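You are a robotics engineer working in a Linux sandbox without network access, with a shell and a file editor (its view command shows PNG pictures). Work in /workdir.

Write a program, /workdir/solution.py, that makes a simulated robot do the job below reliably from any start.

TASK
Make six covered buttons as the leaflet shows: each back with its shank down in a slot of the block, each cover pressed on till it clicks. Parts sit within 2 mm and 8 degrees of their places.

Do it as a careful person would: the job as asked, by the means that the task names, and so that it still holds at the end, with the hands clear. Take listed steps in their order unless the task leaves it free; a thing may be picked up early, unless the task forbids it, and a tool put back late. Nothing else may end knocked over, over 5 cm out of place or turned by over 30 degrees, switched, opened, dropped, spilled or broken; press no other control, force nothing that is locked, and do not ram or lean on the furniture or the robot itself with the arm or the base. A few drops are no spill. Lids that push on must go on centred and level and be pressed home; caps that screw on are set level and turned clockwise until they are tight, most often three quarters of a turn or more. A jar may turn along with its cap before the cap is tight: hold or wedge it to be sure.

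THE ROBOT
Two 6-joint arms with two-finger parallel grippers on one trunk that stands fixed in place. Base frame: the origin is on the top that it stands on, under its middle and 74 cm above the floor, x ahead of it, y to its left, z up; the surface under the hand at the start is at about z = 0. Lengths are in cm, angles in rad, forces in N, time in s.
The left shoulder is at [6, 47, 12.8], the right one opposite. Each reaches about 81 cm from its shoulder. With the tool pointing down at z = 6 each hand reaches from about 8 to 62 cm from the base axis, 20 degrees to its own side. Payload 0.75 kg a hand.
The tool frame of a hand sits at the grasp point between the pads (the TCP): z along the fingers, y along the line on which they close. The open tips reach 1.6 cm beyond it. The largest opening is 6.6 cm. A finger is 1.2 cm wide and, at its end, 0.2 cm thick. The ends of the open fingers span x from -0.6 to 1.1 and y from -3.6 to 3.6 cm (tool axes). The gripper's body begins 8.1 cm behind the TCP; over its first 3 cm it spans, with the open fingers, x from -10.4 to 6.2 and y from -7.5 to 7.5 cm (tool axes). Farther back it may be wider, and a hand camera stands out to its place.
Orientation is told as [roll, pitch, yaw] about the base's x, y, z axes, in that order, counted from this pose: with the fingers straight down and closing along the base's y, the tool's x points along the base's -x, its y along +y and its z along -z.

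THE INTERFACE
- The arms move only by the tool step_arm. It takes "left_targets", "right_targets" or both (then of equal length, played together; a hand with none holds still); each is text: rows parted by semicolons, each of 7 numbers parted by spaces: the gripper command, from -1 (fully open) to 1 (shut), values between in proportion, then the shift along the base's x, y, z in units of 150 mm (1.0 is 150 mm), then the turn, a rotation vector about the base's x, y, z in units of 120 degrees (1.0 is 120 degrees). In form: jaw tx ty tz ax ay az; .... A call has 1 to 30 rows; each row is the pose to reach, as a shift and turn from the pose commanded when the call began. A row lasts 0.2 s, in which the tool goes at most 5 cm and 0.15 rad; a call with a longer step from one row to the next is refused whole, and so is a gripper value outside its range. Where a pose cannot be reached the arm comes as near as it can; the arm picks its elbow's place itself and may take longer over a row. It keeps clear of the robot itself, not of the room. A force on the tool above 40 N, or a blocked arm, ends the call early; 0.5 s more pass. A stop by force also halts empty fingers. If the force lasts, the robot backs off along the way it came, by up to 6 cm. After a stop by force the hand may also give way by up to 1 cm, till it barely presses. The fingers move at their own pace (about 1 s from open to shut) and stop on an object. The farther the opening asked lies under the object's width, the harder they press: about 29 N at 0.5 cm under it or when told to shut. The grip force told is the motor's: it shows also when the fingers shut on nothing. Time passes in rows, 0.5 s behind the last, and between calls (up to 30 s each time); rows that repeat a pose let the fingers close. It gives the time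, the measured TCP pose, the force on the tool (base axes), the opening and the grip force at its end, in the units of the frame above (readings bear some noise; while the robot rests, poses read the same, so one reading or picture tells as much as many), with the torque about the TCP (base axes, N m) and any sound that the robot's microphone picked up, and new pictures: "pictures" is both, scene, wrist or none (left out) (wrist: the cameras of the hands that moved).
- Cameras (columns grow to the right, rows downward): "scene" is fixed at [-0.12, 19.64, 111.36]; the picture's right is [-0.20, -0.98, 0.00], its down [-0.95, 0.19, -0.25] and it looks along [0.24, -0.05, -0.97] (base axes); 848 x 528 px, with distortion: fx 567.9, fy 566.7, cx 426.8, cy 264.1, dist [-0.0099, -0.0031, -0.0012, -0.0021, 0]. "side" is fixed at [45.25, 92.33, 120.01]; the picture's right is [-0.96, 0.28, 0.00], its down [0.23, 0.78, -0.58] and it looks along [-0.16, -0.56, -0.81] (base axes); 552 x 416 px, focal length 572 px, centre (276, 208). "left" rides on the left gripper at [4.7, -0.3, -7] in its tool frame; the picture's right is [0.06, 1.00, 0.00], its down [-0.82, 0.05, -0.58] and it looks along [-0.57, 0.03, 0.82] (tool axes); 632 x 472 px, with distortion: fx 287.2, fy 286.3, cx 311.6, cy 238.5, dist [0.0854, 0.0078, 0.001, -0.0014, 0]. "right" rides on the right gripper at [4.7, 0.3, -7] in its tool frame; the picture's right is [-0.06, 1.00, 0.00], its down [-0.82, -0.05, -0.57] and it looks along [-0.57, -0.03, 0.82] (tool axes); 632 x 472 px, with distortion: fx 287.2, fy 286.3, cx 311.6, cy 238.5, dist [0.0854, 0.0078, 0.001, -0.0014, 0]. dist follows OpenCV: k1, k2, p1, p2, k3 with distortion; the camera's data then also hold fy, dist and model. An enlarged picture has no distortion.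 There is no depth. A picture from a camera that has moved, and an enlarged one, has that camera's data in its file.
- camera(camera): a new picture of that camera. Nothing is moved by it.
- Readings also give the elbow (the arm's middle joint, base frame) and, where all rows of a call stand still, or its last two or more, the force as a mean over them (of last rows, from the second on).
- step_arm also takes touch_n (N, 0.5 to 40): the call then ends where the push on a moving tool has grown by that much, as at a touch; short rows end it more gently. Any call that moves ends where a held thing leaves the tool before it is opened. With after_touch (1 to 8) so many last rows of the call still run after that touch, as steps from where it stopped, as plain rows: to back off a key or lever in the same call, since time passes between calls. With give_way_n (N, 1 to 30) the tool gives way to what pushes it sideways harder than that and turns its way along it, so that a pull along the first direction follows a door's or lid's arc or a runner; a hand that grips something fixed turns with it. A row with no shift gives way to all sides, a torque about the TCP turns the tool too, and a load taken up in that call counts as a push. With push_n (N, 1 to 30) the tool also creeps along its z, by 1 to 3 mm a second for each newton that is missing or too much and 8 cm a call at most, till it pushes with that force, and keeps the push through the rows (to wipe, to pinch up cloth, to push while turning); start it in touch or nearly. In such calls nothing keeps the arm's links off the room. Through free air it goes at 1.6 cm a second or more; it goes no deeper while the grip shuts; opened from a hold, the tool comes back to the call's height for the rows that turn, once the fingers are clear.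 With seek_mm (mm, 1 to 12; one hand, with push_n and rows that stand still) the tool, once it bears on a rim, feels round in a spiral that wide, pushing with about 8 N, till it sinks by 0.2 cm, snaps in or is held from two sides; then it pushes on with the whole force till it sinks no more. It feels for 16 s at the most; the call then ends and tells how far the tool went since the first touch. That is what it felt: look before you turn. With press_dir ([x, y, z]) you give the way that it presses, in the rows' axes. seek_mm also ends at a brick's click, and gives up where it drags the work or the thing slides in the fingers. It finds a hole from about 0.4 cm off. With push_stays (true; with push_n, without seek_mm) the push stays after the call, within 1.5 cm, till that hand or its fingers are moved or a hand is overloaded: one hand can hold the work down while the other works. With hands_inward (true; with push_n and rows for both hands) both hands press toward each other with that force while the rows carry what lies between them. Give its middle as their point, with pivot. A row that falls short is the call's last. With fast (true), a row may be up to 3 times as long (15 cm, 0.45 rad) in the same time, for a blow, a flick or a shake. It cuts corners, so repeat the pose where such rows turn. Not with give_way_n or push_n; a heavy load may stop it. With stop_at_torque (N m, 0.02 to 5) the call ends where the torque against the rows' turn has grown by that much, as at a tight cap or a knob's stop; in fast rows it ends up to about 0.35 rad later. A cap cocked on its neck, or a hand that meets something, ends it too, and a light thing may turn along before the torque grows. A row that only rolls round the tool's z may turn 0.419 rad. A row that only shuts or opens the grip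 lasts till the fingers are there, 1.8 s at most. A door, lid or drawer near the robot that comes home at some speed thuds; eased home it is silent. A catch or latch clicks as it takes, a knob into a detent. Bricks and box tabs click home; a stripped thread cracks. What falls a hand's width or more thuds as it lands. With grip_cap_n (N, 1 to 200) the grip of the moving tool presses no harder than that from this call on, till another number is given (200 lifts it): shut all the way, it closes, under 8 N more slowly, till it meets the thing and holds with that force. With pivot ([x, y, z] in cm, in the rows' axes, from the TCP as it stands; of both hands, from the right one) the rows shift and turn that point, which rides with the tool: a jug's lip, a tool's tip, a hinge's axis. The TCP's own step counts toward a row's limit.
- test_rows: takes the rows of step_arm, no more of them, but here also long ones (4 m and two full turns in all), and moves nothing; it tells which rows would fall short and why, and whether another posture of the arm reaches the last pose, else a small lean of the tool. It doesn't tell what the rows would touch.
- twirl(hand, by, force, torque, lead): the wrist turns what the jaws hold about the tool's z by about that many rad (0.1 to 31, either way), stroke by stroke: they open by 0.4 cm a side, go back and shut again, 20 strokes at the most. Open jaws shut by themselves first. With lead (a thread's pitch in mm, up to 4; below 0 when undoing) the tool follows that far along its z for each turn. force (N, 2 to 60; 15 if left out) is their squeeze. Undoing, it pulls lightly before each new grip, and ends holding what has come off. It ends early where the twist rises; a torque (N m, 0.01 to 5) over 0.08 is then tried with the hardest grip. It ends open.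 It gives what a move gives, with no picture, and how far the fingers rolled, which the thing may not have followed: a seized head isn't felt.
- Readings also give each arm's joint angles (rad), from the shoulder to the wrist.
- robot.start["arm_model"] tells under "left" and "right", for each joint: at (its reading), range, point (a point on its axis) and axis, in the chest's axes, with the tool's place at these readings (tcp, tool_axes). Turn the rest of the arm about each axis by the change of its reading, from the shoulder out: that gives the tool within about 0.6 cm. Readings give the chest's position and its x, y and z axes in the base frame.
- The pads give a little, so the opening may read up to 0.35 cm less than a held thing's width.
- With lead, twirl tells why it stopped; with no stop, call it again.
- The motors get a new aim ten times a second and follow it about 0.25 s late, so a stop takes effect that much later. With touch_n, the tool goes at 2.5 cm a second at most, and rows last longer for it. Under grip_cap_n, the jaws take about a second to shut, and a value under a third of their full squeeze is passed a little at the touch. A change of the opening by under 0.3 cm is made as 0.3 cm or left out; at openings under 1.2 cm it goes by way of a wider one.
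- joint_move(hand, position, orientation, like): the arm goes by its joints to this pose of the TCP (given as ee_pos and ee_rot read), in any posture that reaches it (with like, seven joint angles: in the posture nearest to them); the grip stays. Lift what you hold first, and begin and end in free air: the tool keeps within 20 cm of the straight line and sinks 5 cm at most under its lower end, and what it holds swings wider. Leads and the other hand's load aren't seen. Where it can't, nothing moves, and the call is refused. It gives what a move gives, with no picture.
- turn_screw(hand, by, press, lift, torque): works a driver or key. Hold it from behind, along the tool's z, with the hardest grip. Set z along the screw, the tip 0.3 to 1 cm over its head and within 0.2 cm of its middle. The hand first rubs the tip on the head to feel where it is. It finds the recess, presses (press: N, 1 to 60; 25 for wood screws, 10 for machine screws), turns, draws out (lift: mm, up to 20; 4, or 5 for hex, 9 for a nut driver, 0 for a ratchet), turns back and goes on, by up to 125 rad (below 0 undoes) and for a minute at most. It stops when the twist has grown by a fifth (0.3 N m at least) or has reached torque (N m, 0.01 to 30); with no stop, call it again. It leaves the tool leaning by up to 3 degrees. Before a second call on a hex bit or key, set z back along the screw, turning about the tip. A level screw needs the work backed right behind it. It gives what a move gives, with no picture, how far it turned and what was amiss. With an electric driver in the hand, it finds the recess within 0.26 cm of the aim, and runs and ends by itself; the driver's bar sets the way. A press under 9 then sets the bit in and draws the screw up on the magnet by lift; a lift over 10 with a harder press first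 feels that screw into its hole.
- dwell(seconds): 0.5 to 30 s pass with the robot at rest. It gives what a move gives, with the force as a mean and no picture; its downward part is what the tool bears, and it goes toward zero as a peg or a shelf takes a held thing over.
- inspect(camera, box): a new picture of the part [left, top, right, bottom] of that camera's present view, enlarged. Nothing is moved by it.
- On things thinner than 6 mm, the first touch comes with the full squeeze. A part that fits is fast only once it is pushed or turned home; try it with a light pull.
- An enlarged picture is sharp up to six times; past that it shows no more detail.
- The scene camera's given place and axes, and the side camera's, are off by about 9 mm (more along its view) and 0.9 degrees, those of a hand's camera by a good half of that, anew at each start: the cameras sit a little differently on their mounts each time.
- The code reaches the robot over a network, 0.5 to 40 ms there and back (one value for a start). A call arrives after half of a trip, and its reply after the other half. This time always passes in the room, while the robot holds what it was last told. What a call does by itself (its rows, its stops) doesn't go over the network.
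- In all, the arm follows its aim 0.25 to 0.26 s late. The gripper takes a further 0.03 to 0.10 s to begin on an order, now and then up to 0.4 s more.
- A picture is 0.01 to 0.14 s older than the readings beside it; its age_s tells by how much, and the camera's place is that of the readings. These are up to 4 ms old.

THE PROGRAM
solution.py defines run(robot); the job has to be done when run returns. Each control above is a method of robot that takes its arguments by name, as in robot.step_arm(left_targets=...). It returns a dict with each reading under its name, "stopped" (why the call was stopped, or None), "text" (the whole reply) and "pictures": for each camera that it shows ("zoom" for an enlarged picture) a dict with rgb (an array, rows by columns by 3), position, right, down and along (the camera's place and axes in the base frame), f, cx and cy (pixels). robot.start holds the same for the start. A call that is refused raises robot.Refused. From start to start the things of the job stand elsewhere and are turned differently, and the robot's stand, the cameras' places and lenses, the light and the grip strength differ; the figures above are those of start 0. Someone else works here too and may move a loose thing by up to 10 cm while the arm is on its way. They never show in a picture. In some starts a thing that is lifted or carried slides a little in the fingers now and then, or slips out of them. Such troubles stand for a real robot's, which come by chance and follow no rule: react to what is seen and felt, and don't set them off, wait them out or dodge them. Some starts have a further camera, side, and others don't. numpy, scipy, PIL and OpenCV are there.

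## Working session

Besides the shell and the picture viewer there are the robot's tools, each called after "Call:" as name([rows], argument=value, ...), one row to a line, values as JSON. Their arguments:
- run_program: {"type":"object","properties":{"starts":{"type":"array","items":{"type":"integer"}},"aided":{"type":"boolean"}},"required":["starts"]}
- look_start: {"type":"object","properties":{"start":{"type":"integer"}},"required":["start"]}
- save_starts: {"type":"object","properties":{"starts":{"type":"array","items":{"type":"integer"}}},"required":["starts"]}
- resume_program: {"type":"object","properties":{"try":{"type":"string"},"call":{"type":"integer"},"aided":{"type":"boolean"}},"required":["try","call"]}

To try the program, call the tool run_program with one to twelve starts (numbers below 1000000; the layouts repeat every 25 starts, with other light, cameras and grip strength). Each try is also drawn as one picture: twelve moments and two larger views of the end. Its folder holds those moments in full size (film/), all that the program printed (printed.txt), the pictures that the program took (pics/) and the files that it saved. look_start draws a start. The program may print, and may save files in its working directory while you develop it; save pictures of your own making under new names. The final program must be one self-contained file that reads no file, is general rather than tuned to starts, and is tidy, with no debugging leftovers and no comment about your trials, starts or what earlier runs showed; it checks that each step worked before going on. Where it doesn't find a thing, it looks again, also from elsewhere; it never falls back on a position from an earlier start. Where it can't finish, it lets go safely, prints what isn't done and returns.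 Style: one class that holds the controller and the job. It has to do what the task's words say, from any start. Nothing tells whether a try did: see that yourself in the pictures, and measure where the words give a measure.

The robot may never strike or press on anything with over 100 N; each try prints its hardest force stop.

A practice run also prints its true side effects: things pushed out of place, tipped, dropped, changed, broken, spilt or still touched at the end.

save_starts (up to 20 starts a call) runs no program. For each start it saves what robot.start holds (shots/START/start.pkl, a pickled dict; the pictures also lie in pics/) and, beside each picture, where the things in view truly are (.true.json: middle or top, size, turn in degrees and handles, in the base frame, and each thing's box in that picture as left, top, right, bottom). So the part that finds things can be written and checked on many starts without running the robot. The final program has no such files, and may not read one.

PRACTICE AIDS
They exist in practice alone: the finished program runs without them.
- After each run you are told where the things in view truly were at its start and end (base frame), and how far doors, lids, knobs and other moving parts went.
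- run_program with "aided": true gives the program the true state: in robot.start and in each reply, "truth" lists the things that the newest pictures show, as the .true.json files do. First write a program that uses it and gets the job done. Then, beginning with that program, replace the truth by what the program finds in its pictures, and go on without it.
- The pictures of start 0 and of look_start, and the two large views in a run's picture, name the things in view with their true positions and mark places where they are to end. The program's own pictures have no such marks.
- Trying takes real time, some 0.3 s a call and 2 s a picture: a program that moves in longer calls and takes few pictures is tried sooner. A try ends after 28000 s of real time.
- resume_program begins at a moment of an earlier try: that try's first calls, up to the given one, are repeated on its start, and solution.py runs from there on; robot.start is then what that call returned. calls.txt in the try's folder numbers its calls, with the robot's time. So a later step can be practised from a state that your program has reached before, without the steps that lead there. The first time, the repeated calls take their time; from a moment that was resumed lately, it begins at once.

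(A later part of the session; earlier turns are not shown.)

```bash
cd /workdir && wc -l src/*.py && cat src/00_head.py src/10_pictures.py src/12_things.py
```

```text
  159 src/00_head.py
  177 src/10_pictures.py
  130 src/12_things.py
  170 src/14_parts.py
   52 src/20_arm.py
  159 src/22_motion.py
  182 src/30_survey.py
  322 src/40_job.py
 1351 total
"""Makes six covered buttons: backs into the slots of the block, then covers pressed onto them.

Lengths are in cm and angles in rad. Poses are 4x4 matrices. A part's frame lies in the middle
of its top with z up; a back's y axis runs along its shank. The block's frame lies in the middle
of its top, y along the slots and x toward the row of large buttons.
"""
from itertools import product
from types import SimpleNamespace as Record

import cv2
import numpy as np
from numpy.linalg import inv, norm
from scipy import ndimage
from scipy.spatial.transform import Rotation

X, Y, Z = np.eye(3)
DOWN = np.diag([-1.0, 1.0, -1.0])
HANDS = ("left", "right")
OPEN = 6.6
TRIES = 8
CARRY_HEIGHT, FREE_HEIGHT = 7.0, 12.0
TIPS = np.array([0.33, 0.0, 1.6])
PADS = TIPS - 0.3 * Z
PITCHES = (0, -0.15, 0.15, -0.3, 0.3, -0.45, 0.45, -0.6, 0.6)
EASEL = np.array([[x, y, z] for x, z in ((0, 0), (13.5, 26.5), (19.3, 0)) for y in (-21, 21)])
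AREA = np.array([[4.0, -36.0], [64.0, 72.0]])
BLOCK_HALF, BLOCK_TOP = np.array([6.72, 10.47]), 2.0
SLOTS = np.array([[x, y, 0.0] for x in (3.1, -3.5) for y in (6.8, 0.0, -6.8)])
BOARD_HALF, BOARD_TOP = np.array([8.0, 11.0]), 0.8
POSTS = np.array([[x, y, 0.8] for x in (4, -4) for y in (7.2, 0, -7.2)])
# The leaflet's steps in order: each kind of part with the number of the slot that it goes to.
STEPS = [("large back", 2), ("large back", 1), ("large back", 0),
         ("small back", 5), ("small back", 4), ("small back", 3),
         ("red cover", 2), ("yellow cover", 1), ("blue cover", 0),
         ("orange cover", 5), ("pink cover", 4), ("green cover", 3)]
BACKS = {"large back": 2.0, "small back": 1.5}
COVERS = {"red cover": 2.2, "yellow cover": 2.2, "blue cover": 2.2,
          "orange cover": 1.7, "pink cover": 1.7, "green cover": 1.7}
UPTURNED = {"upturned " + kind: radius for kind, radius in BACKS.items()}
RADIUS = {**BACKS, **UPTURNED, **COVERS}
# Heights: of the part, of its top over the block when home, and from its top down to where it is gripped.
SHAPES = {**dict.fromkeys(BACKS, Record(height=1.6, seat=0.8, grip=0.5)),
          **dict.fromkeys(UPTURNED, Record(height=0.8, seat=0.8, grip=0.2)),
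          **dict.fromkeys(COVERS, Record(height=1.4, seat=1.5, grip=0.85))}
EDGE, FIRST_EDGE, DARK_LINE, WHITE_LINE = range(4)
# A cover's hue, its white ring and the border of its middle as shares of its radius, and that border's look.
PRINTS = {"red cover": (1, 0.425, 0.663, WHITE_LINE), "yellow cover": (45, 0.441, 0.667, DARK_LINE),
          "blue cover": (218, 0.444, 0.645, EDGE), "orange cover": (23, 0.442, 0.667, DARK_LINE),
          "pink cover": (318, 0.443, 0.669, DARK_LINE), "green cover": (136, 0.443, 0.643, EDGE)}
# Where a fit begins: factors on the distance, each with tilts about the part's x and y axes.
VARIANTS = [(1, 0, 0), (1, 0, 0.45), (1, 0, -0.45), (0.93, 0, 0), (1.07, 0, 0),
            (1, 0.4, 0), (1, -0.4, 0), (1, 0, 0.85), (1, 0, -0.85)]
# How far each joint's command has to lead it before it overcomes its friction.
FRICTION = np.array([0.0022, 0.0, 0.006, 0.002, 0.001, 0.002])
SHOULDER_FRICTION = np.array([0, 0.0003, 0, 0, 0, 0])
STIFFNESS = np.array([43.0, 265.0, 227.0, 78.0, 37.0, 10.4]) * 100
# Points on the edges of the end of a shut finger, in the tool's frame.
FINGER = TIPS + [[x * (0.51 + 0.21 * up), y * (0.15 + 0.28 * up), -up] for x, y, up in product((-1, 1), (0, 1), range(4))]
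# Balls (x, y, z, radius in the tool's frame) that enclose the gripper and the wrist.
HULL = np.array([[0.3, 3.2, 0.8, 0.9], [0.3, -3.2, 0.8, 0.9], [0.3, 4, -2.5, 1.5], [0.3, -4, -2.5, 1.5],
                 [0, 5.5, -6, 2], [0, -5.5, -6, 2], [0, 5, -9.5, 2.8], [0, -5, -9.5, 2.8],
                 [4.2, 0, -8.7, 2.3], [-8, 0, -10, 2.8], [-8.5, 0, -13, 3], [-4, 0, -12, 3],
                 [0, 0, -15, 4], [0, 0, -21, 4]])
# Points of the tool's frame, each with the distance that the robot keeps it from the arm's own base.
GUARDED = np.array([[0, 3.6, 0, 13.3], [0, -3.6, 0, 13.3], [0, 5, -8, 15.5], [0, -5, -8, 15.5], [0, 0, -20, 15.2]])


def turn(vector):
    return Rotation.from_rotvec(np.array(vector, float)).as_matrix()


def turn_of(matrix):
    return Rotation.from_matrix(matrix[:3, :3]).as_rotvec()


def frame(rotation=np.eye(3), origin=(0, 0, 0)):
    pose = np.eye(4)
    pose[:3, :3], pose[:3, 3] = rotation, origin
    return pose


def camera_pose(picture):
    axes = np.column_stack([picture["right"], picture["down"], picture["along"]])
    return frame(Rotation.from_matrix(axes).as_matrix(), picture["position"])


def shift(vector):
    return frame(origin=vector)


def carry(pose, points):
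    return np.asarray(points) @ pose[:3, :3].T + pose[:3, 3]


def unit(vectors):
    return vectors / (norm(vectors, axis=-1, keepdims=True) + 1e-12)


def swing(a, b):
    """The shortest rotation vector that takes direction a to direction b."""
    axis = np.cross(a, b)
    return unit(axis) * np.arctan2(norm(axis), np.dot(a, b))


def tilt_of(pose):
    return norm(swing(Z, pose[:3, 2]))


def levelled(pose):
    return frame(turn(swing(pose[:3, 2], Z)) @ pose[:3, :3], pose[:3, 3])


def apart(a, b):
    """The level distance between two poses."""
    return norm(a[:2, 3] - b[:2, 3])


def outside(pose, half, points):
    """The level distance of points from the edge of a slab of this half size; negative over the slab."""
    return np.max(np.abs(carry(inv(pose), points)[..., :2]) - half, axis=-1)


def grid(*axes):
    return np.stack(np.meshgrid(*axes, indexing="ij"), -1).reshape(-1, len(axes)).astype(float)


def changed(record, **fields):
    return Record(**{**vars(record), **fields})


def upright(kind):
    return kind.removeprefix("upturned ")


def merit_of(part):
    return part.merit


class Setback(Exception):
    """A step did not work; it may be tried again."""


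class ButtonMaker:
    def __init__(self, robot):
        self.robot, self.state = robot, dict(robot.start)
        self.scene_error = np.eye(4)
        self.block = self.leaflet = None
        self.boards, self.loose, self.failed_grasps = [], [], []
        self.filled, self.pressed, self.clicked = {}, set(), False
        self.arms = {}
        for hand in HANDS:
            model = robot.start["arm_model"][hand]
            corners = np.array([*model["point"][1:6:2], model["tcp"]])
            mount = inv(self.reading(hand)) @ camera_pose(robot.start["pictures"][hand])
            self.arms[hand] = Record(
                shoulder=corners[0] + robot.start["chest position"], lengths=norm(np.diff(corners, axis=0), axis=1),
                mount=mount, camera=mount, twist=np.zeros(3), offset=np.zeros(3), calibrated=False,
                slack=np.zeros(6), gap=OPEN, held=None)

    # ------------------------------------------------------------------ pictures

    def as_view(self, picture, hand=None):
        rgb = picture["rgb"].astype(np.float32)
        view = Record(rgb=cv2.GaussianBlur(rgb, (0, 0), 0.8), size=np.array(rgb.shape[1::-1]),
                      focal=np.array([picture["f"], picture.get("fy", picture["f"])]),
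                      centre=np.array([picture["cx"], picture["cy"]]),
                      lens=picture.get("dist", np.zeros(5)), hand=hand)
        view.clear = np.zeros(rgb.shape[:2], np.float32)
        view.clear[3:-3, 3:-3] = 1
        if hand:
            view.pose = self.where(hand) @ self.arms[hand].camera
            self.hide_fingers(view)
        else:
            view.pose = self.scene_error @ camera_pose(picture)
        if self.leaflet is not None:
            corners = carry(inv(view.pose) @ self.leaflet, EASEL)
            inside = (corners + np.linspace(0, 1, 20)[:, None, None, None] * (corners[:, None] - corners)).reshape(-1, 3)
            self.hide(view, inside[inside[:, 2] > 1])
        return view

    def look(self, camera, box=None):
        """A picture without distortion of the whole view or of a box of it."""
        size = np.array(self.robot.start["pictures"][camera]["rgb"].shape[1::-1])
        box = [0, 0, *size] if box is None else np.clip(box, 0, np.tile(size, 2))
        reply = self.listen(self.robot.inspect(camera=camera, box=[int(value) for value in box]))
        return self.as_view(reply["pictures"]["zoom"], camera if camera in HANDS else None)

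    def look_at(self, camera, points):
        """An enlarged picture that takes in these points of the base frame."""
        whole = self.as_view(self.robot.start["pictures"][camera], camera if camera in HANDS else None)
        pixels = self.pixels(whole, points)
        low = np.clip(pixels.min(0), 0, whole.size - 100)
        return self.look(camera, [*low, *np.maximum(pixels.max(0), low + 100)])

    @staticmethod
    def project(view, points):
        """Pixels of points that are given in the camera's frame."""
        depth = np.maximum(points[..., 2], 0.05)
        x, y = points[..., 0] / depth, points[..., 1] / depth
        k1, k2, p1, p2, _ = view.lens
        square = np.minimum(x * x + y * y, 3.0)
        gain = 1 + square * (k1 + square * k2)
        bent = np.stack([x * gain + 2 * p1 * x * y + p2 * (square + 2 * x * x),
                         y * gain + 2 * p2 * x * y + p1 * (square + 2 * y * y)], -1)
        return view.centre + view.focal * bent

    def pixels(self, view, points):
        """Pixels of points that are given in the base frame."""
        return self.project(view, carry(inv(view.pose), points))

    @staticmethod
    def sample(image, pixels):
        flat = pixels.reshape(-1, pixels.shape[-2], 2).astype(np.float32)
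        values = [cv2.remap(image, flat[i:i + 30000], None, cv2.INTER_LINEAR)
                  for i in range(0, len(flat), 30000)]
        return np.concatenate(values).reshape(pixels.shape[:-1] + image.shape[2:])

    def hide(self, view, points):
        """Marks what lies behind the hull of these points (camera's frame) as not to be used."""
        if len(points):
            corners = np.clip(self.project(view, points), -30000, 30000).astype(np.int32)
            cv2.fillConvexPoly(view.clear, cv2.convexHull(corners), 0)

    def hide_fingers(self, view):
        inner = self.state[view.hand + "_finger_gap"] / 2 - 0.12
        wedge = np.array([[0.7, 0, 1.7], [0.7, 0.5, 1.7], [-0.7, 0, 1.7], [2.5, 0, -5], [-1.9, 0, -5],
                          [2.5, 2.5, -5], [2.5, 9, -5], [-9, 9, -5], [-9, 0, -5]]) + inner * Y
        for side in (-1, 1):
            self.hide(view, carry(inv(self.arms[view.hand].camera), wedge * [1, side, 1]))

    def plan_view(self, view, low, high, height, scale):
        """The picture laid onto a level plane: rows go along x and columns along y."""
        xs, ys = (np.arange(low[i], high[i], 1 / scale) for i in (0, 1))
        pixels = self.pixels(view, grid(xs, ys, [height])).reshape(len(xs), len(ys), 2)
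        return Record(rgb=self.sample(view.rgb, pixels), clear=self.sample(view.clear, pixels) > 0.99,
                      low=np.array(low[:2], float), scale=scale, height=height)

    # ------------------------------------------------------------------ outlines and their fit

    @staticmethod
    def stroke(start, end, count, kind=EDGE):
        """Outline rows hold a point, the line's direction there and its kind."""
        start, end = np.array(start, float), np.array(end, float)
        points = start + (end - start) * ((np.arange(count) + 1) / (count + 1))[:, None]
        return np.column_stack([points, np.tile(unit(end - start), (count, 1)), np.full(count, kind)])

    def rectangle(self, middle, half_x, half_y, spacing):
        corners = np.array([[1, -1, 0], [1, 1, 0], [-1, 1, 0], [-1, -1, 0]]) * [half_x, half_y, 0] + middle
        return np.vstack([self.stroke(a, b, max(2, int(norm(b - a) / spacing)))
                          for a, b in zip(corners, np.roll(corners, -1, 0))])

    @staticmethod
    def circle(middle, radius, count, kind=EDGE):
        angles = np.linspace(0, 2 * np.pi, count, endpoint=False)
        out = np.column_stack([np.cos(angles), np.sin(angles), 0 * angles])
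        return np.column_stack([middle + radius * out, np.cross(Z, out), np.full(count, kind)])

    def silhouette(self, profile, eye, count):
        """Where rays from the eye graze a round part with this profile of radii and heights."""
        rows = self.circle(0, 1, count)
        spread = (profile[:, 0] - (rows[:, :3] @ eye)[:, None]) / np.maximum(eye[2] - profile[:, 1], 0.1)
        radius, height = profile[spread.argmax(1)].T
        rows[:, :3] = rows[:, :3] * radius[:, None] + height[:, None] * Z
        return rows

    def trace(self, view, pose, outline):
        """Pixels of an outline at this pose in the camera's frame, and their outward normals."""
        pixels = self.project(view, carry(pose, outline[:, :3]))
        ahead = self.project(view, carry(pose, outline[:, :3] + 0.01 * outline[:, 3:6]))
        return pixels, unit(ahead - pixels)[:, ::-1] * [-1, 1]

    def match_edges(self, view, pose, outline, reach):
        """For each outline point, the picture's edge across it within reach, and how clear it is."""
        pixels, across = self.trace(view, pose, outline)
        kinds = outline[:, 6:]
        beside = outline[:, :3] + np.where(kinds == WHITE_LINE, 0.09, 0.05) * np.cross(outline[:, 3:6], Z)
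        widths = np.abs(np.sum((self.project(view, carry(pose, beside)) - pixels) * across, 1, keepdims=True))
        flank = (np.where(np.isin(kinds, (DARK_LINE, WHITE_LINE)), widths + 1.5, 1.0) * across)[:, None]
        steps = np.arange(-reach - 0.5, reach + 0.6, 0.5)
        strip = pixels[:, None] + steps[:, None] * across[:, None]
        inner, middle, outer = (self.sample(view.rgb, strip + side * flank) for side in (-1, 0, 1))
        dark = (outer + inner - 2 * middle).mean(-1) - 0.5 * np.abs((outer - inner).mean(-1))
        drops = np.maximum([middle.min(-1) - outer.min(-1), middle.min(-1) - inner.min(-1)], 0)
        white = 2 * np.sqrt(drops.prod(0))
        response = np.select([kinds == DARK_LINE, kinds == WHITE_LINE], [dark, white], norm(outer - inner, axis=-1))
        response /= middle.mean((1, 2))[:, None] + 40
        response *= (self.sample(view.clear, strip) > 0.99) & (self.sample(view.clear, pixels)[:, None] > 0.99)
        before, peak, after = response[:, :-2], response[:, 1:-1], response[:, 2:]
        strength = np.where((peak > before) & (peak >= after) & (np.minimum(before, after) > 0), peak, 0)
        merit = strength * np.exp(-0.5 * (steps[1:-1] / reach) ** 2)
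        passed = np.cumsum(strength > 0.08, 1) - (strength > 0.08)
        merit[(kinds == FIRST_EDGE) & (passed > 0)] = 0
        best = np.arange(len(outline)), merit.argmax(1)
        bend = np.minimum(before[best] - 2 * peak[best] + after[best], -1e-9)
        offset = steps[1:-1][best[1]] + np.clip(0.25 * (before[best] - after[best]) / bend, -0.5, 0.5)
        return pixels + offset[:, None] * across, across, np.clip((strength[best] - 0.025) / 0.06, 0, 1)

    def fit(self, view, pose, outline_for, reaches, doubt, spins=True):
        """Moves a pose (camera's frame) till its outline lies on the picture's edges.

        outline_for gives the outline as seen from a point; doubt is how far, in cm and rad, the
        first pose may be off; without spins it is not turned about its own z. Gives the pose and
        the shares of the outline that are met and shown.
        """
        first, stiffness = pose, np.diag(np.repeat(doubt, 3) ** -2.0)
        stiffness[3:, 3:] += (not spins) * 1e6 * np.outer(pose[:3, 2], pose[:3, 2])
        for reach in reaches:
            outline = outline_for(inv(pose)[:3, 3])
            edges, across, weights = self.match_edges(view, pose, outline, reach)
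            noise = max(0.5, reach / 5)
            for _ in range(4):
                points = carry(pose, outline[:, :3])
                pixels = self.project(view, points)
                misses = np.sum((edges - pixels) * across, 1)
                slopes = np.stack([np.sum((self.project(view, points + 1e-3 * axis) - pixels) * across, 1)
                                   for axis in (X, Y, Z)], 1) * 1e3
                jacobian = np.hstack([slopes, np.cross(points - pose[:3, 3], slopes)])
                trust = weights / (noise**2 + misses**2)
                covariance = inv(jacobian.T @ (jacobian * trust[:, None]) + stiffness)
                gone = np.r_[pose[:3, 3] - first[:3, 3], turn_of(pose @ inv(first))]
                step = covariance @ (jacobian.T @ (trust * misses) - stiffness @ gone)
                pose = frame(turn(step[3:]) @ pose[:3, :3], pose[:3, 3] + step[:3])
        shown = self.sample(view.clear, pixels) > 0.99
        met = np.sum(weights * np.exp(-0.5 * misses**2))
        return Record(pose=pose, share=met / max(shown.sum(), 20), shown=shown.mean())

    def edge_score(self, view, poses, outline, flank):
        """How well an outline lies on edges at each of many like poses in the camera's frame."""
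        _, across = self.trace(view, poses[len(poses) // 2], outline)
        points = outline[:, :3] @ poses[:, :3, :3].transpose(0, 2, 1) + poses[:, None, :3, 3]
        pixels = self.project(view, points)
        shade = np.log(view.rgb + 12)
        sides = [self.sample(shade, pixels + side * flank * across) for side in (-1, 1)]
        contrast = norm(sides[0] - sides[1], axis=-1) * (np.minimum(*sides).min(-1) > 2.4)
        return np.mean(contrast / (contrast + 0.3), 1)

    # ------------------------------------------------------------------ fingers, block, leaflet

    def find_fingers(self, view):
        """The camera's true place on the hand, from the edges of the open fingers; or None."""
        strokes = []
        for side in (-1, 1):
            near, far = TIPS + [0.514, side * OPEN / 2, 0], TIPS + [-0.514, side * OPEN / 2, 0]
            strokes += [self.stroke(near + [0, side * 0.076, 0], near + [0.98, side * 1.22, -4], 20),
                        self.stroke(near, far, 12), self.stroke(far, far + [-1.04, 0, -6], 24)]
        outline = np.vstack(strokes)
        whole = changed(view, clear=np.ones_like(view.clear))
        offsets = grid(np.arange(-1.2, 1.21, 0.06), np.arange(-1.2, 1.21, 0.06), np.arange(-2.1, 2.11, 0.15))
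        poses = np.tile(inv(self.arms[view.hand].camera), (len(offsets), 1, 1))
        poses[:, :3, 3] += offsets
        best = poses[self.edge_score(whole, poses, outline[::2], 2.5).argmax()]
        fitted = self.fit(whole, best, lambda eye: outline, (6, 3, 2), (1.0, 0.006))
        return inv(fitted.pose) if fitted.share > 0.6 else None

    @staticmethod
    def darkness(plan):
        """How much darker than its surroundings each narrow mark of a plan view is, from 0 to 1."""
        grey = plan.rgb.mean(2)
        size = int(0.55 * plan.scale) * 2 + 1
        ground = cv2.morphologyEx(grey, cv2.MORPH_CLOSE, cv2.getStructuringElement(cv2.MORPH_ELLIPSE, (size, size)))
        return (ground - grey) / (ground + 25) * plan.clear

    def block_guesses(self, view, low, high):
        """The likeliest rough poses of the block within an area, from the pattern of its slots."""
        if self.block is not None:
            yield self.block
        plan = self.plan_view(view, np.subtract(low, 9), np.add(high, 9), BLOCK_TOP, 8)
        smooth, dark = cv2.blur(plan.rgb, (9, 9)), self.darkness(plan)
        marks = cv2.GaussianBlur(dark * (np.ptp(smooth, axis=2) < 0.4 * (smooth.max(2) + 10)), (0, 0), 1.5)
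        marks = cv2.dilate(marks, np.ones((7, 7))) - 1.5 * cv2.blur(dark, (33, 33))
        for cover in self.spot_rings(plan) if self.filled else []:
            cv2.circle(marks, np.int32((cover[1::-1, 3] - plan.low[::-1]) * plan.scale).tolist(), 4, 0.4, -1)
        marks = cv2.GaussianBlur(marks, (0, 0), 2.0)
        places = grid(np.arange(low[0], high[0], 0.25), np.arange(low[1], high[1], 0.25))
        yaws = np.radians(np.arange(-45, 46, 3))
        eye = view.pose[:3, 3]
        tops = np.array([[SHAPES[self.filled[slot]].seat if slot in self.filled else 0] for slot in range(len(SLOTS))])
        spread = 1 + tops / (eye[2] - BLOCK_TOP - tops)
        scores = []
        for yaw in yaws:
            slots = eye[:2] + spread * (places[:, None] + (SLOTS @ turn(yaw * Z).T - eye)[:, :2])
            scores.append(self.sample(marks, ((slots - plan.low) * plan.scale)[..., ::-1]).mean(1))
        best, best_yaws = np.max(scores, 0), yaws[np.argmax(scores, 0)]
        for _ in range(8):
            place, yaw = places[best.argmax()], best_yaws[best.argmax()]
            yield frame(turn(yaw * Z), [*place, BLOCK_TOP])
            if self.block is not None:
                yield frame(self.block[:3, :3], [*place, BLOCK_TOP])
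            best[norm(places - place, axis=1) < 2] = -1

    def block_outline(self, eye, fine):
        """What shows of the block and the parts in it from a point in the block's frame."""
        rows = [self.rectangle(0, *BLOCK_HALF, 0.3)] + [self.rectangle(slot, 0.27, 0.67, 0.25) for slot in SLOTS]
        if fine:
            rows += [self.circle(slot, 2.173 if slot[0] > 0 else 1.672, 48, DARK_LINE) for slot in SLOTS]
        rows = np.vstack(rows)
        for slot in sorted(self.filled, key=lambda slot: -norm(SLOTS[slot] - eye)):
            kind = self.filled[slot]
            top = SLOTS[slot] + SHAPES[kind].seat * Z
            for height in np.linspace(0, top[2], 3):
                rise = ((height - rows[:, 2]) / (eye[2] - rows[:, 2]))[:, None]
                rows = rows[norm(rows[:, :2] + rise * (eye[:2] - rows[:, :2]) - top[:2], axis=1) > RADIUS[kind] + 0.08]
            own = self.part_outline(kind, eye - top, 2 if fine else 0)[::4]
            rows = np.vstack([rows, own + [*top, 0, 0, 0, 0]])
        return rows

    def fit_block(self, view, guess, rough):
        """Fits the block from a pose that may be off by rough; gives it in the base frame."""
        pose = inv(view.pose) @ guess
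        scale = view.focal[0] / max(norm(pose[:3, 3]), 11)
        if rough > 0.3:
            reaches = [max(2, rough * share * scale) for share in (1, 0.7, 0.4, 0.25)]
            pose = self.fit(view, pose, lambda eye: self.block_outline(eye, False), reaches, (rough, 0.05)).pose
        reaches = [max(1.5, reach * scale) for reach in (0.25, 0.15, 0.08, 0.06)]
        fitted = self.fit(view, pose, lambda eye: self.block_outline(eye, True), reaches, (rough / 2, rough / 20))
        fitted.pose = view.pose @ fitted.pose
        fitted.share *= min(1, fitted.shown / 0.08)
        return fitted

    def find_block(self, view, low, high):
        """The block's pose as a picture shows it within an area; or None."""
        def merit(fitted):
            return fitted.share * np.sqrt(fitted.shown)

        best = Record(share=0.52, shown=1, pose=None)
        for guess in self.block_guesses(view, low, high):
            best = max(best, self.fit_block(view, guess, 0.9), key=merit)
            if merit(best) > 0.78:
                break
        return best.pose

    def find_boards(self, view):
        """The wooden boards from right to left; one that shows too small is enlarged to both sides."""
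        plan = self.plan_view(view, *AREA, 0.8, 2)
        hue, saturation, _ = cv2.split(cv2.cvtColor(plan.rgb / 255, cv2.COLOR_RGB2HSV))
        wood = ndimage.binary_fill_holes((hue > 10) & (hue < 50) & (saturation > 0.3))
        labels, count = ndimage.label(ndimage.binary_opening(wood, np.ones((9, 9))))
        boards = []
        for patch in (np.argwhere(labels == index + 1) / plan.scale + plan.low for index in range(count)):
            if len(patch) > 700:
                middle, size, angle = cv2.minAreaRect(patch.astype(np.float32))
                half = np.sort(size) / 2
                boards.append(Record(pose=frame(turn(np.radians(angle + 90 * (size[0] > size[1])) * Z), [*middle, BOARD_TOP]),
                                     half=half + 2 * np.clip(BOARD_HALF - half, 0, 1.2)))
        return sorted(boards, key=lambda board: board.pose[1, 3])

    def find_leaflet(self, view):
        """The pose of the middle of the leaflet's foot, x pointing away from its reader; or None."""
        sheet = self.rectangle([14.85, 0, 0], 14.85, 21, 2.5)
        outward = np.cross(sheet[:, 3:6], Z)
        lean = frame(turn(-1.1 * Y))
        white = np.log(view.rgb.min(2) + 12)
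        best = np.array([*(self.block[:2, 3] + [16, 0]), 0.0])
        for spans, margin in (((14, 18, 0.6), 1.0), ((1.5, 1.5, 0.06), 0.35)):
            places = best + grid(*(np.linspace(-span, span, 29) for span in spans))
            cos, sin = np.cos(places[:, 2:]), np.sin(places[:, 2:])
            sides = []
            for side in (-1, 1):
                x, y, z = carry(lean, sheet[:, :3] + side * margin * outward).T
                points = np.stack([places[:, :1] + cos * x - sin * y, places[:, 1:2] + sin * x + cos * y,
                                   z + 0 * cos], -1)
                sides.append(self.sample(white, self.pixels(view, points)))
            scores = np.mean(np.clip(sides[0] - sides[1], -0.3, 1.0) * (np.minimum(*sides) > 2.4), 1)
            best = places[scores.argmax()]
        return frame(turn(best[2] * Z), [*best[:2], 0]) if scores.max() > 0.12 else None
```

```bash
cd /workdir && cat src/14_parts.py src/20_arm.py src/22_motion.py
```

```text
    # ------------------------------------------------------------------ backs and covers

    def spot_dashes(self, plan):
        """Level poses at dark dashes on a plain grey ground, as on the top of a back."""
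        dark = self.darkness(plan)
        labels, _ = ndimage.label(dark > 0.2)
        around = np.array([[x, y, 0] for x in (-0.5, 0.5) for y in (-0.7, -0.25, 0.25, 0.7)])
        for index, box in enumerate(ndimage.find_objects(labels), 1):
            mark = dark[box] * (labels[box] == index)
            points = (np.argwhere(mark > mark.max() / 2) + [box[0].start, box[1].start]) / plan.scale + plan.low
            if not 0.12 < len(points) / plan.scale**2 < 1.1:
                continue
            spread, axes = np.linalg.eigh(np.cov(points.T))
            width, length = np.sqrt(12 * np.abs(spread))
            if not (1.0 < length < 2.3 and width < length / 3.3):
                continue
            pose = frame(turn(np.arctan2(-axes[0, 1], axes[1, 1]) * Z), [*points.mean(0), plan.height])
            ground = self.sample(plan.rgb, ((carry(pose, around)[:, :2] - plan.low) * plan.scale)[:, ::-1])
            colour = np.median(ground, 0)
            plain = np.median(norm(ground - colour, axis=1)) < 0.2 * colour.max()
            if plain and np.ptp(colour) < 0.5 * colour.max() and colour.max() > 40:
                yield pose

    @staticmethod
    def spot_rings(plan, inner=0.15, outer=1.1):
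        """Level poses at the middles of concentric rings between these radii, as on the top of a cover."""
        along_x, along_y = np.gradient(np.log(plan.rgb + 12), axis=(0, 1))
        grain = ((along_x + 1j * along_y) ** 2).sum(2) * plan.clear
        grain /= np.abs(grain) + (0.45 / plan.scale) ** 2
        span = np.arange(-int(outer * plan.scale), int(outer * plan.scale) + 1) / plan.scale
        offset = span[:, None] + 1j * span
        band = (np.abs(offset) > inner) & (np.abs(offset) < outer)
        kernel = np.exp(2j * np.angle(offset)) * band / band.sum()
        score = sum(cv2.filter2D(part(grain).astype(np.float32), -1, part(kernel).astype(np.float32))
                    for part in (np.real, np.imag))
        peaks = (score > 0.27) & (score == ndimage.maximum_filter(score, int(2.5 * plan.scale)))
        for peak in np.argwhere(peaks):
            yield shift([*(peak / plan.scale + plan.low), plan.height])

    def part_outline(self, kind, eye, detail=2):
        radius = RADIUS[kind]
        if kind in BACKS:
            ends = [self.stroke([0.07, y, 0], [-0.07, y, 0], 12) for y in (-0.803, 0.803)]
            levels = [[self.rectangle(0, 0.152, 0.803, 0.09), *ends, self.circle(0, radius - 0.143, 90, FIRST_EDGE)],
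                      [], [self.circle(-0.159 * Z, radius, 90)]]
        elif kind in UPTURNED:
            levels = [[self.circle(0, radius - 0.02, 120)]]
        else:
            profile = np.array([[radius, -1.33], [radius, -0.61], [0.96 * radius, -0.4], [0.645 * radius, -0.13]])
            _, ring, border, look = PRINTS[kind]
            levels = [[self.circle(0, 0.139 * radius, 36), self.circle(-0.05 * Z, ring * radius, 48, WHITE_LINE),
                       self.circle(-0.135 * Z, border * radius, 60, look)], [self.silhouette(profile, eye, 120)], []]
        return np.vstack([rows for level in levels[:detail + 1] for rows in level])

    def fit_part(self, view, kind, pose):
        """Fits a part from a rough pose in the camera's frame."""
        scale = view.focal[0] / pose[2, 3]
        wide = (0.25, 0.15) if kind in COVERS else (0.5, 0.3)
        for detail, reaches in enumerate([wide, (0.15, 0.08), (0.05, 0.04)]):
            fitted = self.fit(view, pose, lambda eye: self.part_outline(kind, eye, detail),
                              [max(1.5, reach * scale) for reach in reaches],
                              (1.0, 0.15 if detail or kind in BACKS else 0.02), kind in BACKS)
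            pose = fitted.pose
        return fitted

    def cover_kinds(self, view, pose):
        """The covers whose colour could be the one seen at this pose (camera's frame), best first."""
        points = np.vstack([self.circle(-0.07 * radius**2 * Z, radius, 40)[:, :3]
                            for radius in np.arange(0.35, 1.55, 0.1)])
        pixels = self.project(view, carry(pose, points))
        colours = self.sample(view.rgb, pixels)[self.sample(view.clear, pixels) > 0.99]
        if len(colours) < 200:
            return []
        hue, saturation, value = cv2.cvtColor(colours[None] / 255, cv2.COLOR_RGB2HSV)[0].T
        telling = np.argsort(saturation * np.minimum(value / np.median(value), 1) - 0.15 * (value > 0.97))[-100:]
        burnt_white = ["yellow cover", "orange cover"] * int(np.median(colours[:, :2].min(1)) > 235)
        if np.median(saturation[telling]) < 0.2:
            return burnt_white
        mean = np.mean(np.exp(1j * np.radians(hue[telling])))
        misses = {kind: abs(np.angle(mean / np.exp(1j * np.radians(PRINTS[kind][0])), deg=True)) for kind in COVERS}
        limit = min(45, min(misses.values()) + 14)
        return [kind for kind in sorted(misses, key=misses.get) if misses[kind] < limit] + burnt_white

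    def search_part(self, view, kinds, pose, spare):
        """The part of one of these kinds that fits best near a pose, within about spare of its height."""
        guess, best = inv(view.pose) @ pose, Record(kind=None, pose=pose, merit=0.0)
        for (distance, *tilt), kind in product(VARIANTS, kinds):
            fitted = self.fit_part(view, kind, frame(guess[:3, :3] @ turn([*tilt, 0]), distance * guess[:3, 3]))
            found = view.pose @ fitted.pose
            merit = fitted.share - 0.1 * ((found - pose)[2, 3] / (spare + 0.06 * guess[2, 3])) ** 4
            if merit > best.merit and fitted.shown > 0.45 and found[2, 2] > 0.4:
                best = Record(kind=kind, pose=found, merit=merit)
            if best.merit > 0.87:
                break
        return best

    def flaws(self, view, back):
        """How far a back's face is from being plain and grey with, on its top, a dark dash."""
        def colours(points):
            return self.sample(view.rgb, self.pixels(view, carry(back.pose, points))) + 1

        points = grid(*[np.arange(-2, 2, 0.1)] * 2, [0])
        middle = [0.4, 1.05] if back.kind in BACKS else [0.8, 0.8]
        plain = (norm(points, axis=1) < RADIUS[back.kind] - 0.35) & (np.abs(points[:, :2]) > middle).any(1)
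        face = colours(points[plain] + 0.07 * np.array([[X], [-X], [Y], [-Y]]))
        roughness = np.percentile(np.ptp(face, axis=0).max(1) / (face.mean((0, 2)) + 30), 75)
        shade = np.median(face, (0, 1))
        if back.kind in UPTURNED:
            return 1.5 * roughness + 2 * max(0, np.ptp(shade) / shade.max() - 0.3)
        dash = np.percentile(colours(grid([0], np.linspace(-0.65, 0.65, 9), [0])).mean(1), 80)
        return 1.5 * roughness + 0.7 * max(0, dash / shade.mean() - 0.6)

    def parts_in(self, view, low, high, height=1.8):
        """All backs and covers that a picture shows within an area at about this height."""
        plan = self.plan_view(view, low, high, height, 12)
        found = [self.search_part(view, BACKS, pose, 1.2) for pose in self.spot_dashes(plan)]
        for pose in self.spot_rings(plan):
            known = [part.kind for part in self.loose if part.kind in COVERS and apart(part.pose, pose) < 2]
            kinds = dict.fromkeys(self.cover_kinds(view, inv(view.pose) @ pose) + known)
            found.append(self.search_part(view, kinds, pose, 1.2))
        parts = self.credible(view, found)
        taken = [self.at_height(view, part.pose, height - 0.8) for part in parts]
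        plan = self.plan_view(view, low, high, height - 0.8, 12)
        found = [self.search_part(view, [kind], pose, 1.2) for kind, radius in UPTURNED.items()
                 for pose in self.spot_rings(plan, 0.86 * radius, 1.1 * radius)
                 if all(apart(pose, other) > 2 for other in taken)]
        return self.distinct(parts + self.credible(view, found))

    def credible(self, view, parts):
        """Of fitted parts, those that bear a closer look, the best first."""
        parts = [part if part.kind in COVERS else changed(part, merit=part.merit - self.flaws(view, part))
                 for part in parts if part.kind and not self.is_mirage(view, part.kind, part.pose)]
        return sorted((part for part in parts if part.merit > 0.64), key=merit_of, reverse=True)

    def is_mirage(self, view, kind, pose):
        """Tells whether what looks like a part is a piece of an arm's base, or an empty slot in its ring."""
        place = self.at_height(view, pose, BLOCK_TOP)[:3, 3]
        like_slot = kind in UPTURNED or kind in BACKS and abs(pose[:3, 0] @ self.block[:3, 1]) < 0.15
        if like_slot and np.min(norm(carry(self.block, SLOTS) - place, axis=1)) < 0.8:
            return abs(pose[2, 3] - BLOCK_TOP - SHAPES[kind].seat) > 0.6 if view.hand else kind in UPTURNED
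        return any(norm((place - arm.shoulder)[:2]) < 12 for arm in self.arms.values())

    @staticmethod
    def distinct(parts):
        """Of parts that were seen at one place, the first."""
        return [part for index, part in enumerate(parts)
                if all(apart(part.pose, other.pose) > 2.0 for other in parts[:index])]

    @staticmethod
    def at_height(view, pose, height):
        """A pose moved along the camera's ray to this height."""
        ray = pose[:3, 3] - view.pose[:3, 3]
        return shift(ray * (height - pose[2, 3]) / ray[2]) @ pose

    def search_near(self, view, kind, pose):
        """The part of this kind that fits best within about 2 cm of a pose, in that pose's plane."""
        plan = self.plan_view(changed(view, pose=inv(pose) @ view.pose), [-2.5, -2.5], [2.5, 2.5], 0, 16)
        spots = [np.eye(4), *(self.spot_dashes(plan) if kind in BACKS else self.spot_rings(plan))]
        return max((self.search_part(view, [kind], pose @ spot, 1.0) for spot in spots), key=merit_of)

    def refit(self, view, kind, pose):
        """The pose of a part that is known to lie near this one, turned as nearly like it as can be; or None."""
        fitted = self.fit_part(view, kind, inv(view.pose) @ pose)
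        best = Record(pose=view.pose @ fitted.pose, merit=1.06 * fitted.share * (fitted.shown > 0.4))
        if best.merit < (0.95 if kind in COVERS else 0.86):
            best = max(best, self.search_near(view, kind, pose), key=merit_of)
        if best.merit < 0.62:
            return None
        x, y, _ = best.pose[:3, :3].T @ pose[:3, 0]
        return best.pose @ frame(turn((np.pi * (x < 0) if kind in BACKS else np.arctan2(y, x)) * Z))
    # ------------------------------------------------------------------ arm geometry

    def reading(self, hand):
        rotation = Rotation.from_euler("xyz", self.state[hand + "_ee_rot"]).as_matrix() @ DOWN
        return frame(rotation, self.state[hand + "_ee_pos"])

    def forward(self, hand, q):
        """Tool pose for the angles of waist, shoulder, elbow, forearm, wrist and roll."""
        arm = self.arms[hand]
        waist = turn(q[0] * Z)
        forearm = waist @ turn((q[1] + q[2]) * Y)
        tool = forearm @ turn(q[3] * Z) @ turn(q[4] * Y) @ turn(q[5] * Z)
        links = np.array([waist @ turn(q[1] * Y) @ Z, forearm @ Z, tool @ Z])
        return frame(tool, arm.shoulder + arm.lengths @ links)

    def joints(self, hand, pose):
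        """Joint angles for a tool pose with the elbow up; it is straight where out of reach."""
        arm = self.arms[hand]
        upper, fore, tool = arm.lengths
        wrist = pose[:3, 3] - tool * pose[:3, 2] - arm.shoulder
        waist = np.arctan2(wrist[1], wrist[0])
        elbow = np.arccos(np.clip((wrist @ wrist - upper**2 - fore**2) / (2 * upper * fore), -1, 1))
        shoulder = (np.arctan2(norm(wrist[:2]), wrist[2])
                    - np.arctan2(fore * np.sin(elbow), upper + fore * np.cos(elbow)))
        rest = (turn(waist * Z) @ turn((shoulder + elbow) * Y)).T @ pose[:3, :3]
        return np.array([waist, shoulder, elbow, np.arctan2(rest[1, 2], rest[0, 2]),
                         np.arccos(np.clip(rest[2, 2], -1, 1)), np.arctan2(rest[2, 1], -rest[2, 0])])

    def reachable(self, hand, pose, spare=0.0):
        pose = self.corrected(hand, pose, -1)
        q = self.joints(hand, pose)
        from_base = norm((carry(pose, GUARDED[:, :3]) - self.arms[hand].shoulder)[:, :2], axis=1)
        low = np.array([-2.6, -1.5, 0.2, -1.5, 0.25, -3.0]) + spare
        high = np.array([2.6, 1.4, 2.88, 1.5, 2.17, 3.0]) - spare * np.array([1, 0.2, 0.3, 1, 1, 1])
        return bool(np.all((q > low) & (q < high)) and np.all(from_base > GUARDED[:, 3] + 5 * spare))

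    def from_polar(self, hand, polar):
        """Tool pose from bearing, radius and height about the shoulder, two leans and a roll."""
        bearing, radius, height, lean_x, lean_y, roll = polar
        about = turn(bearing * Z)
        origin = self.arms[hand].shoulder * [1, 1, 0] + about @ [radius, 0, height]
        return frame(about @ turn([lean_x, lean_y, 0]) @ turn(roll * Z) @ DOWN, origin)

    def to_polar(self, hand, pose):
        offset = pose[:3, 3] - self.arms[hand].shoulder
        bearing = np.arctan2(offset[1], offset[0])
        local = turn(-bearing * Z) @ pose[:3, :3] @ DOWN
        lean = swing(Z, local[:, 2])
        rolled = turn(-lean) @ local
        return np.array([bearing, norm(offset[:2]), pose[2, 3], lean[0], lean[1],
                         np.arctan2(rolled[1, 0], rolled[0, 0])])


    # ------------------------------------------------------------------ motion

    def corrected(self, hand, pose, sign=1):
        """The true tool pose for a read one or, with sign -1, the read one for a true one."""
        arm = self.arms[hand]
        twist = turn(self.to_polar(hand, pose)[0] * Z) @ arm.twist
        return frame(turn(sign * twist) @ pose[:3, :3], pose[:3, 3] + sign * arm.offset)

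    def where(self, hand):
        return self.corrected(hand, self.reading(hand))

    def learn(self, hand, pose):
        """Takes this as the tool's true pose now."""
        arm, read = self.arms[hand], self.reading(hand)
        arm.twist = turn(-self.to_polar(hand, read)[0] * Z) @ turn_of(pose @ inv(read))
        arm.offset = pose[:3, 3] - read[:3, 3]

    def listen(self, reply):
        self.clicked |= any(sound in str(reply.get("heard")) for sound in ("snap", "click"))
        return reply

    def send(self, hand, aims):
        """Leads the command from the first of these poses through the others, one row each."""
        arm = self.arms[hand]
        for first in range(0, len(aims) - 1, 30):
            start, *rest = aims[first:first + 31]
            rows = [[1 - 2 * arm.gap / OPEN, *(aim - start)[:3, 3] / 15, *turn_of(aim @ inv(start)) / np.radians(120)]
                    for aim in rest]
            text = ";".join(" ".join(f"{value:.6f}" for value in row) for row in rows)
            self.state.update(self.listen(self.robot.step_arm(**{hand + "_targets": text})))
            if self.state["stopped"]:
                arm.slack = np.zeros(6)
                raise Setback(f"the {hand} arm was stopped: {self.state['stopped']}")

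    def drive(self, hand, postures):
        """Leads the joints through these angles, allowing for their friction."""
        arm = self.arms[hand]
        q = self.joints(hand, self.reading(hand))
        aims = [self.forward(hand, q + arm.slack)]
        for goal in postures:
            friction = FRICTION + SHOULDER_FRICTION * self.to_polar(hand, self.forward(hand, goal))[1]
            arm.slack = np.where(np.abs(goal - q) > 4e-4, np.sign(goal - q) * friction, arm.slack)
            aims.append(self.forward(hand, goal + arm.slack))
            q = goal
        self.send(hand, aims + aims[-1:] * 2)

    def follow(self, hand, poses):
        self.drive(hand, [self.joints(hand, self.corrected(hand, pose, -1)) for pose in poses])

    def levers(self, hand, q):
        """How the fingertips shift with each joint."""
        tips = [carry(self.forward(hand, q + step), TIPS) for step in 1e-4 * np.eye(7, 6)]
        return (np.array(tips[:6]) - tips[6]).T * 1e4

    def nudge(self, hand, step, rows=1):
        """A small shift by waist, shoulder and wrist; the elbow, which moves in jerks, is left at rest."""
        q = self.joints(hand, self.reading(hand))
        change = np.zeros(6)
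        change[[0, 1, 4]] = np.linalg.solve(self.levers(hand, q)[:, [0, 1, 4]], step)
        rows = max(rows, int(np.abs(change).sum() / 0.04) + 1)
        self.drive(hand, [q + change * (row + 1) / rows for row in range(rows)])

    def line(self, hand, start, end, pace):
        """Poses along a straight way, at most pace apart, turning as the wrist's joints allow."""
        first, last = self.to_polar(hand, start), self.to_polar(hand, end)

        def at(share):
            place = self.to_polar(hand, frame(DOWN, start[:3, 3] + share * (end - start)[:3, 3]))[:3]
            return self.from_polar(hand, [*place, *(first + share * (last - first))[3:]])

        rough = [at(share) for share in np.linspace(0, 1, 5)]
        turning = 4 * max(norm(turn_of(a @ inv(b))) for a, b in zip(rough, rough[1:]))
        count = int(max(norm((end - start)[:3, 3]) / pace, turning / 0.1)) + 1
        return [at((index + 1) / count) for index in range(count)]

    def move(self, hand, goal, pace=1.0, within=None):
        """Goes straight to a pose; with within, corrects until the readings are that near to it."""
        for _ in range(3):
            self.follow(hand, self.line(hand, self.where(hand), goal, pace))
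            if within is None or norm((self.where(hand) - goal)[:3, 3]) < within:
                return

    def set_gap(self, hand, gap):
        self.arms[hand].gap = min(gap, OPEN)
        self.send(hand, [self.reading(hand)] * 5)

    def clearance(self, hand, pose):
        """How far the gripper keeps from the trunk, the leaflet and what is behind it, and its body from the table."""
        balls, radii = carry(pose, HULL[:, :3]), HULL[:, 3]
        from_axis = norm(balls[:, :2], axis=1)
        from_base = norm(balls[:, :2] - self.arms[hand].shoulder[:2], axis=1)
        bodies = balls + np.outer(HULL[:, 2] > -4, 99 * Z)
        gaps = [from_axis - 2.8, np.maximum(from_axis - 5.5, balls[:, 2] - 6), from_base - 6.5, bodies[:, 2] - 1.2]
        if np.min(bodies[:, 2] - radii) < 4:
            gaps.append(self.elbow_room(bodies - np.outer(radii + 0.4, Z)))
        if self.leaflet is not None:
            x, y, z = carry(inv(self.leaflet), balls).T
            profile = np.max([0.454 * z - 0.891 * x, z - 26.5, x - 19.3], 0)
            outside = np.array([profile, np.abs(y) - 21])
            gaps.append(norm(np.maximum(outside, 0), axis=0) + np.minimum(outside.max(0), 0))
            rear = max([carry(self.leaflet, EASEL)[:, 0].max() + 2] + [part.pose[0, 3] + 8 for part in self.loose])
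            gaps.append(rear - balls[:, 0])
        return np.min(np.array(gaps) - radii)

    def strain(self, hand, pose):
        """How awkward a tool pose is, by the joints' limits and the room around; infinite if not possible."""
        above = shift(max(0, CARRY_HEIGHT - pose[2, 3]) * Z) @ pose
        room = self.clearance(hand, pose) if self.reachable(hand, pose) and self.reachable(hand, above) else -9
        if room < -0.5:
            return np.inf
        tight = not (self.reachable(hand, pose, 0.15) and self.reachable(hand, above, 0.15))
        return tight + max(0, 2.8 - room) ** 2 + 0.1 * abs(self.to_polar(hand, pose)[5])

    def easiest(self, hand, options):
        """Of pairs of a cost and a tool pose, the one whose cost and strain together are least."""
        best = (np.inf, None)
        for cost, pose in sorted(options, key=lambda option: option[0]):
            if cost >= best[0]:
                break
            best = min(best, (cost + self.strain(hand, pose), pose), key=lambda option: option[0])
        return best

    def route(self, hand, start, end, pace):
        """A way between two poses in free air, round the obstacles where the straight one is not clear."""
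        wanted = min(2.5, self.clearance(hand, start) - 0.3, self.clearance(hand, end) - 0.3)
        first, last = self.to_polar(hand, start), self.to_polar(hand, end)
        places = (start[:3, 3] + end[:3, 3]) / 2 + grid(range(-20, 21, 5), range(-20, 21, 5), [0])
        places = sorted(places, key=lambda p: norm(p - start[:3, 3]) + norm(p - end[:3, 3]))
        for place in [None, *places]:
            stops = [start, end]
            if place is not None:
                polar = self.to_polar(hand, frame(DOWN, place))[:3]
                stops[1:1] = [self.from_polar(hand, [*polar, *ends[3:]]) for ends in (first, last)]
                if not all(self.reachable(hand, p) and self.clearance(hand, p) > wanted for p in stops[1:3]):
                    continue
            way = [pose for a, b in zip(stops, stops[1:]) for pose in self.line(hand, a, b, pace)]
            if all(self.reachable(hand, pose, -0.05) and self.clearance(hand, pose) > wanted for pose in way):
                return way
        raise Setback(f"no clear way for the {hand} hand")

    def travel(self, hand, goal, height):
        """Rises to this height as far as the arm reaches, goes over to the goal and comes down on it."""
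        def raised(pose):
            poses = [shift(lift * Z) @ pose for lift in np.arange(height - pose[2, 3], 0, -0.5)]
            return next((higher for higher in poses if self.reachable(hand, higher)), pose)

        if goal is None:
            raise Setback(f"the place is out of the {hand} hand's reach")
        start = self.where(hand)
        way = self.route(hand, raised(start), raised(goal), 2.5 if self.arms[hand].held else 3.5)
        rise = self.line(hand, start, raised(start), 1.5)
        self.follow(hand, rise + rise[-1:] + way + way[-1:] + self.line(hand, way[-1], goal, 2.0))

    def park(self, hand, bearing=0.0):
        """Draws the hand back beside its own shoulder, away from the work."""
        goal = self.from_polar(hand, [bearing, 24, 19, 0, 0, 0])
        if norm((self.where(hand) - goal)[:3, 3]) > 3:
            self.travel(hand, goal, FREE_HEIGHT)
```

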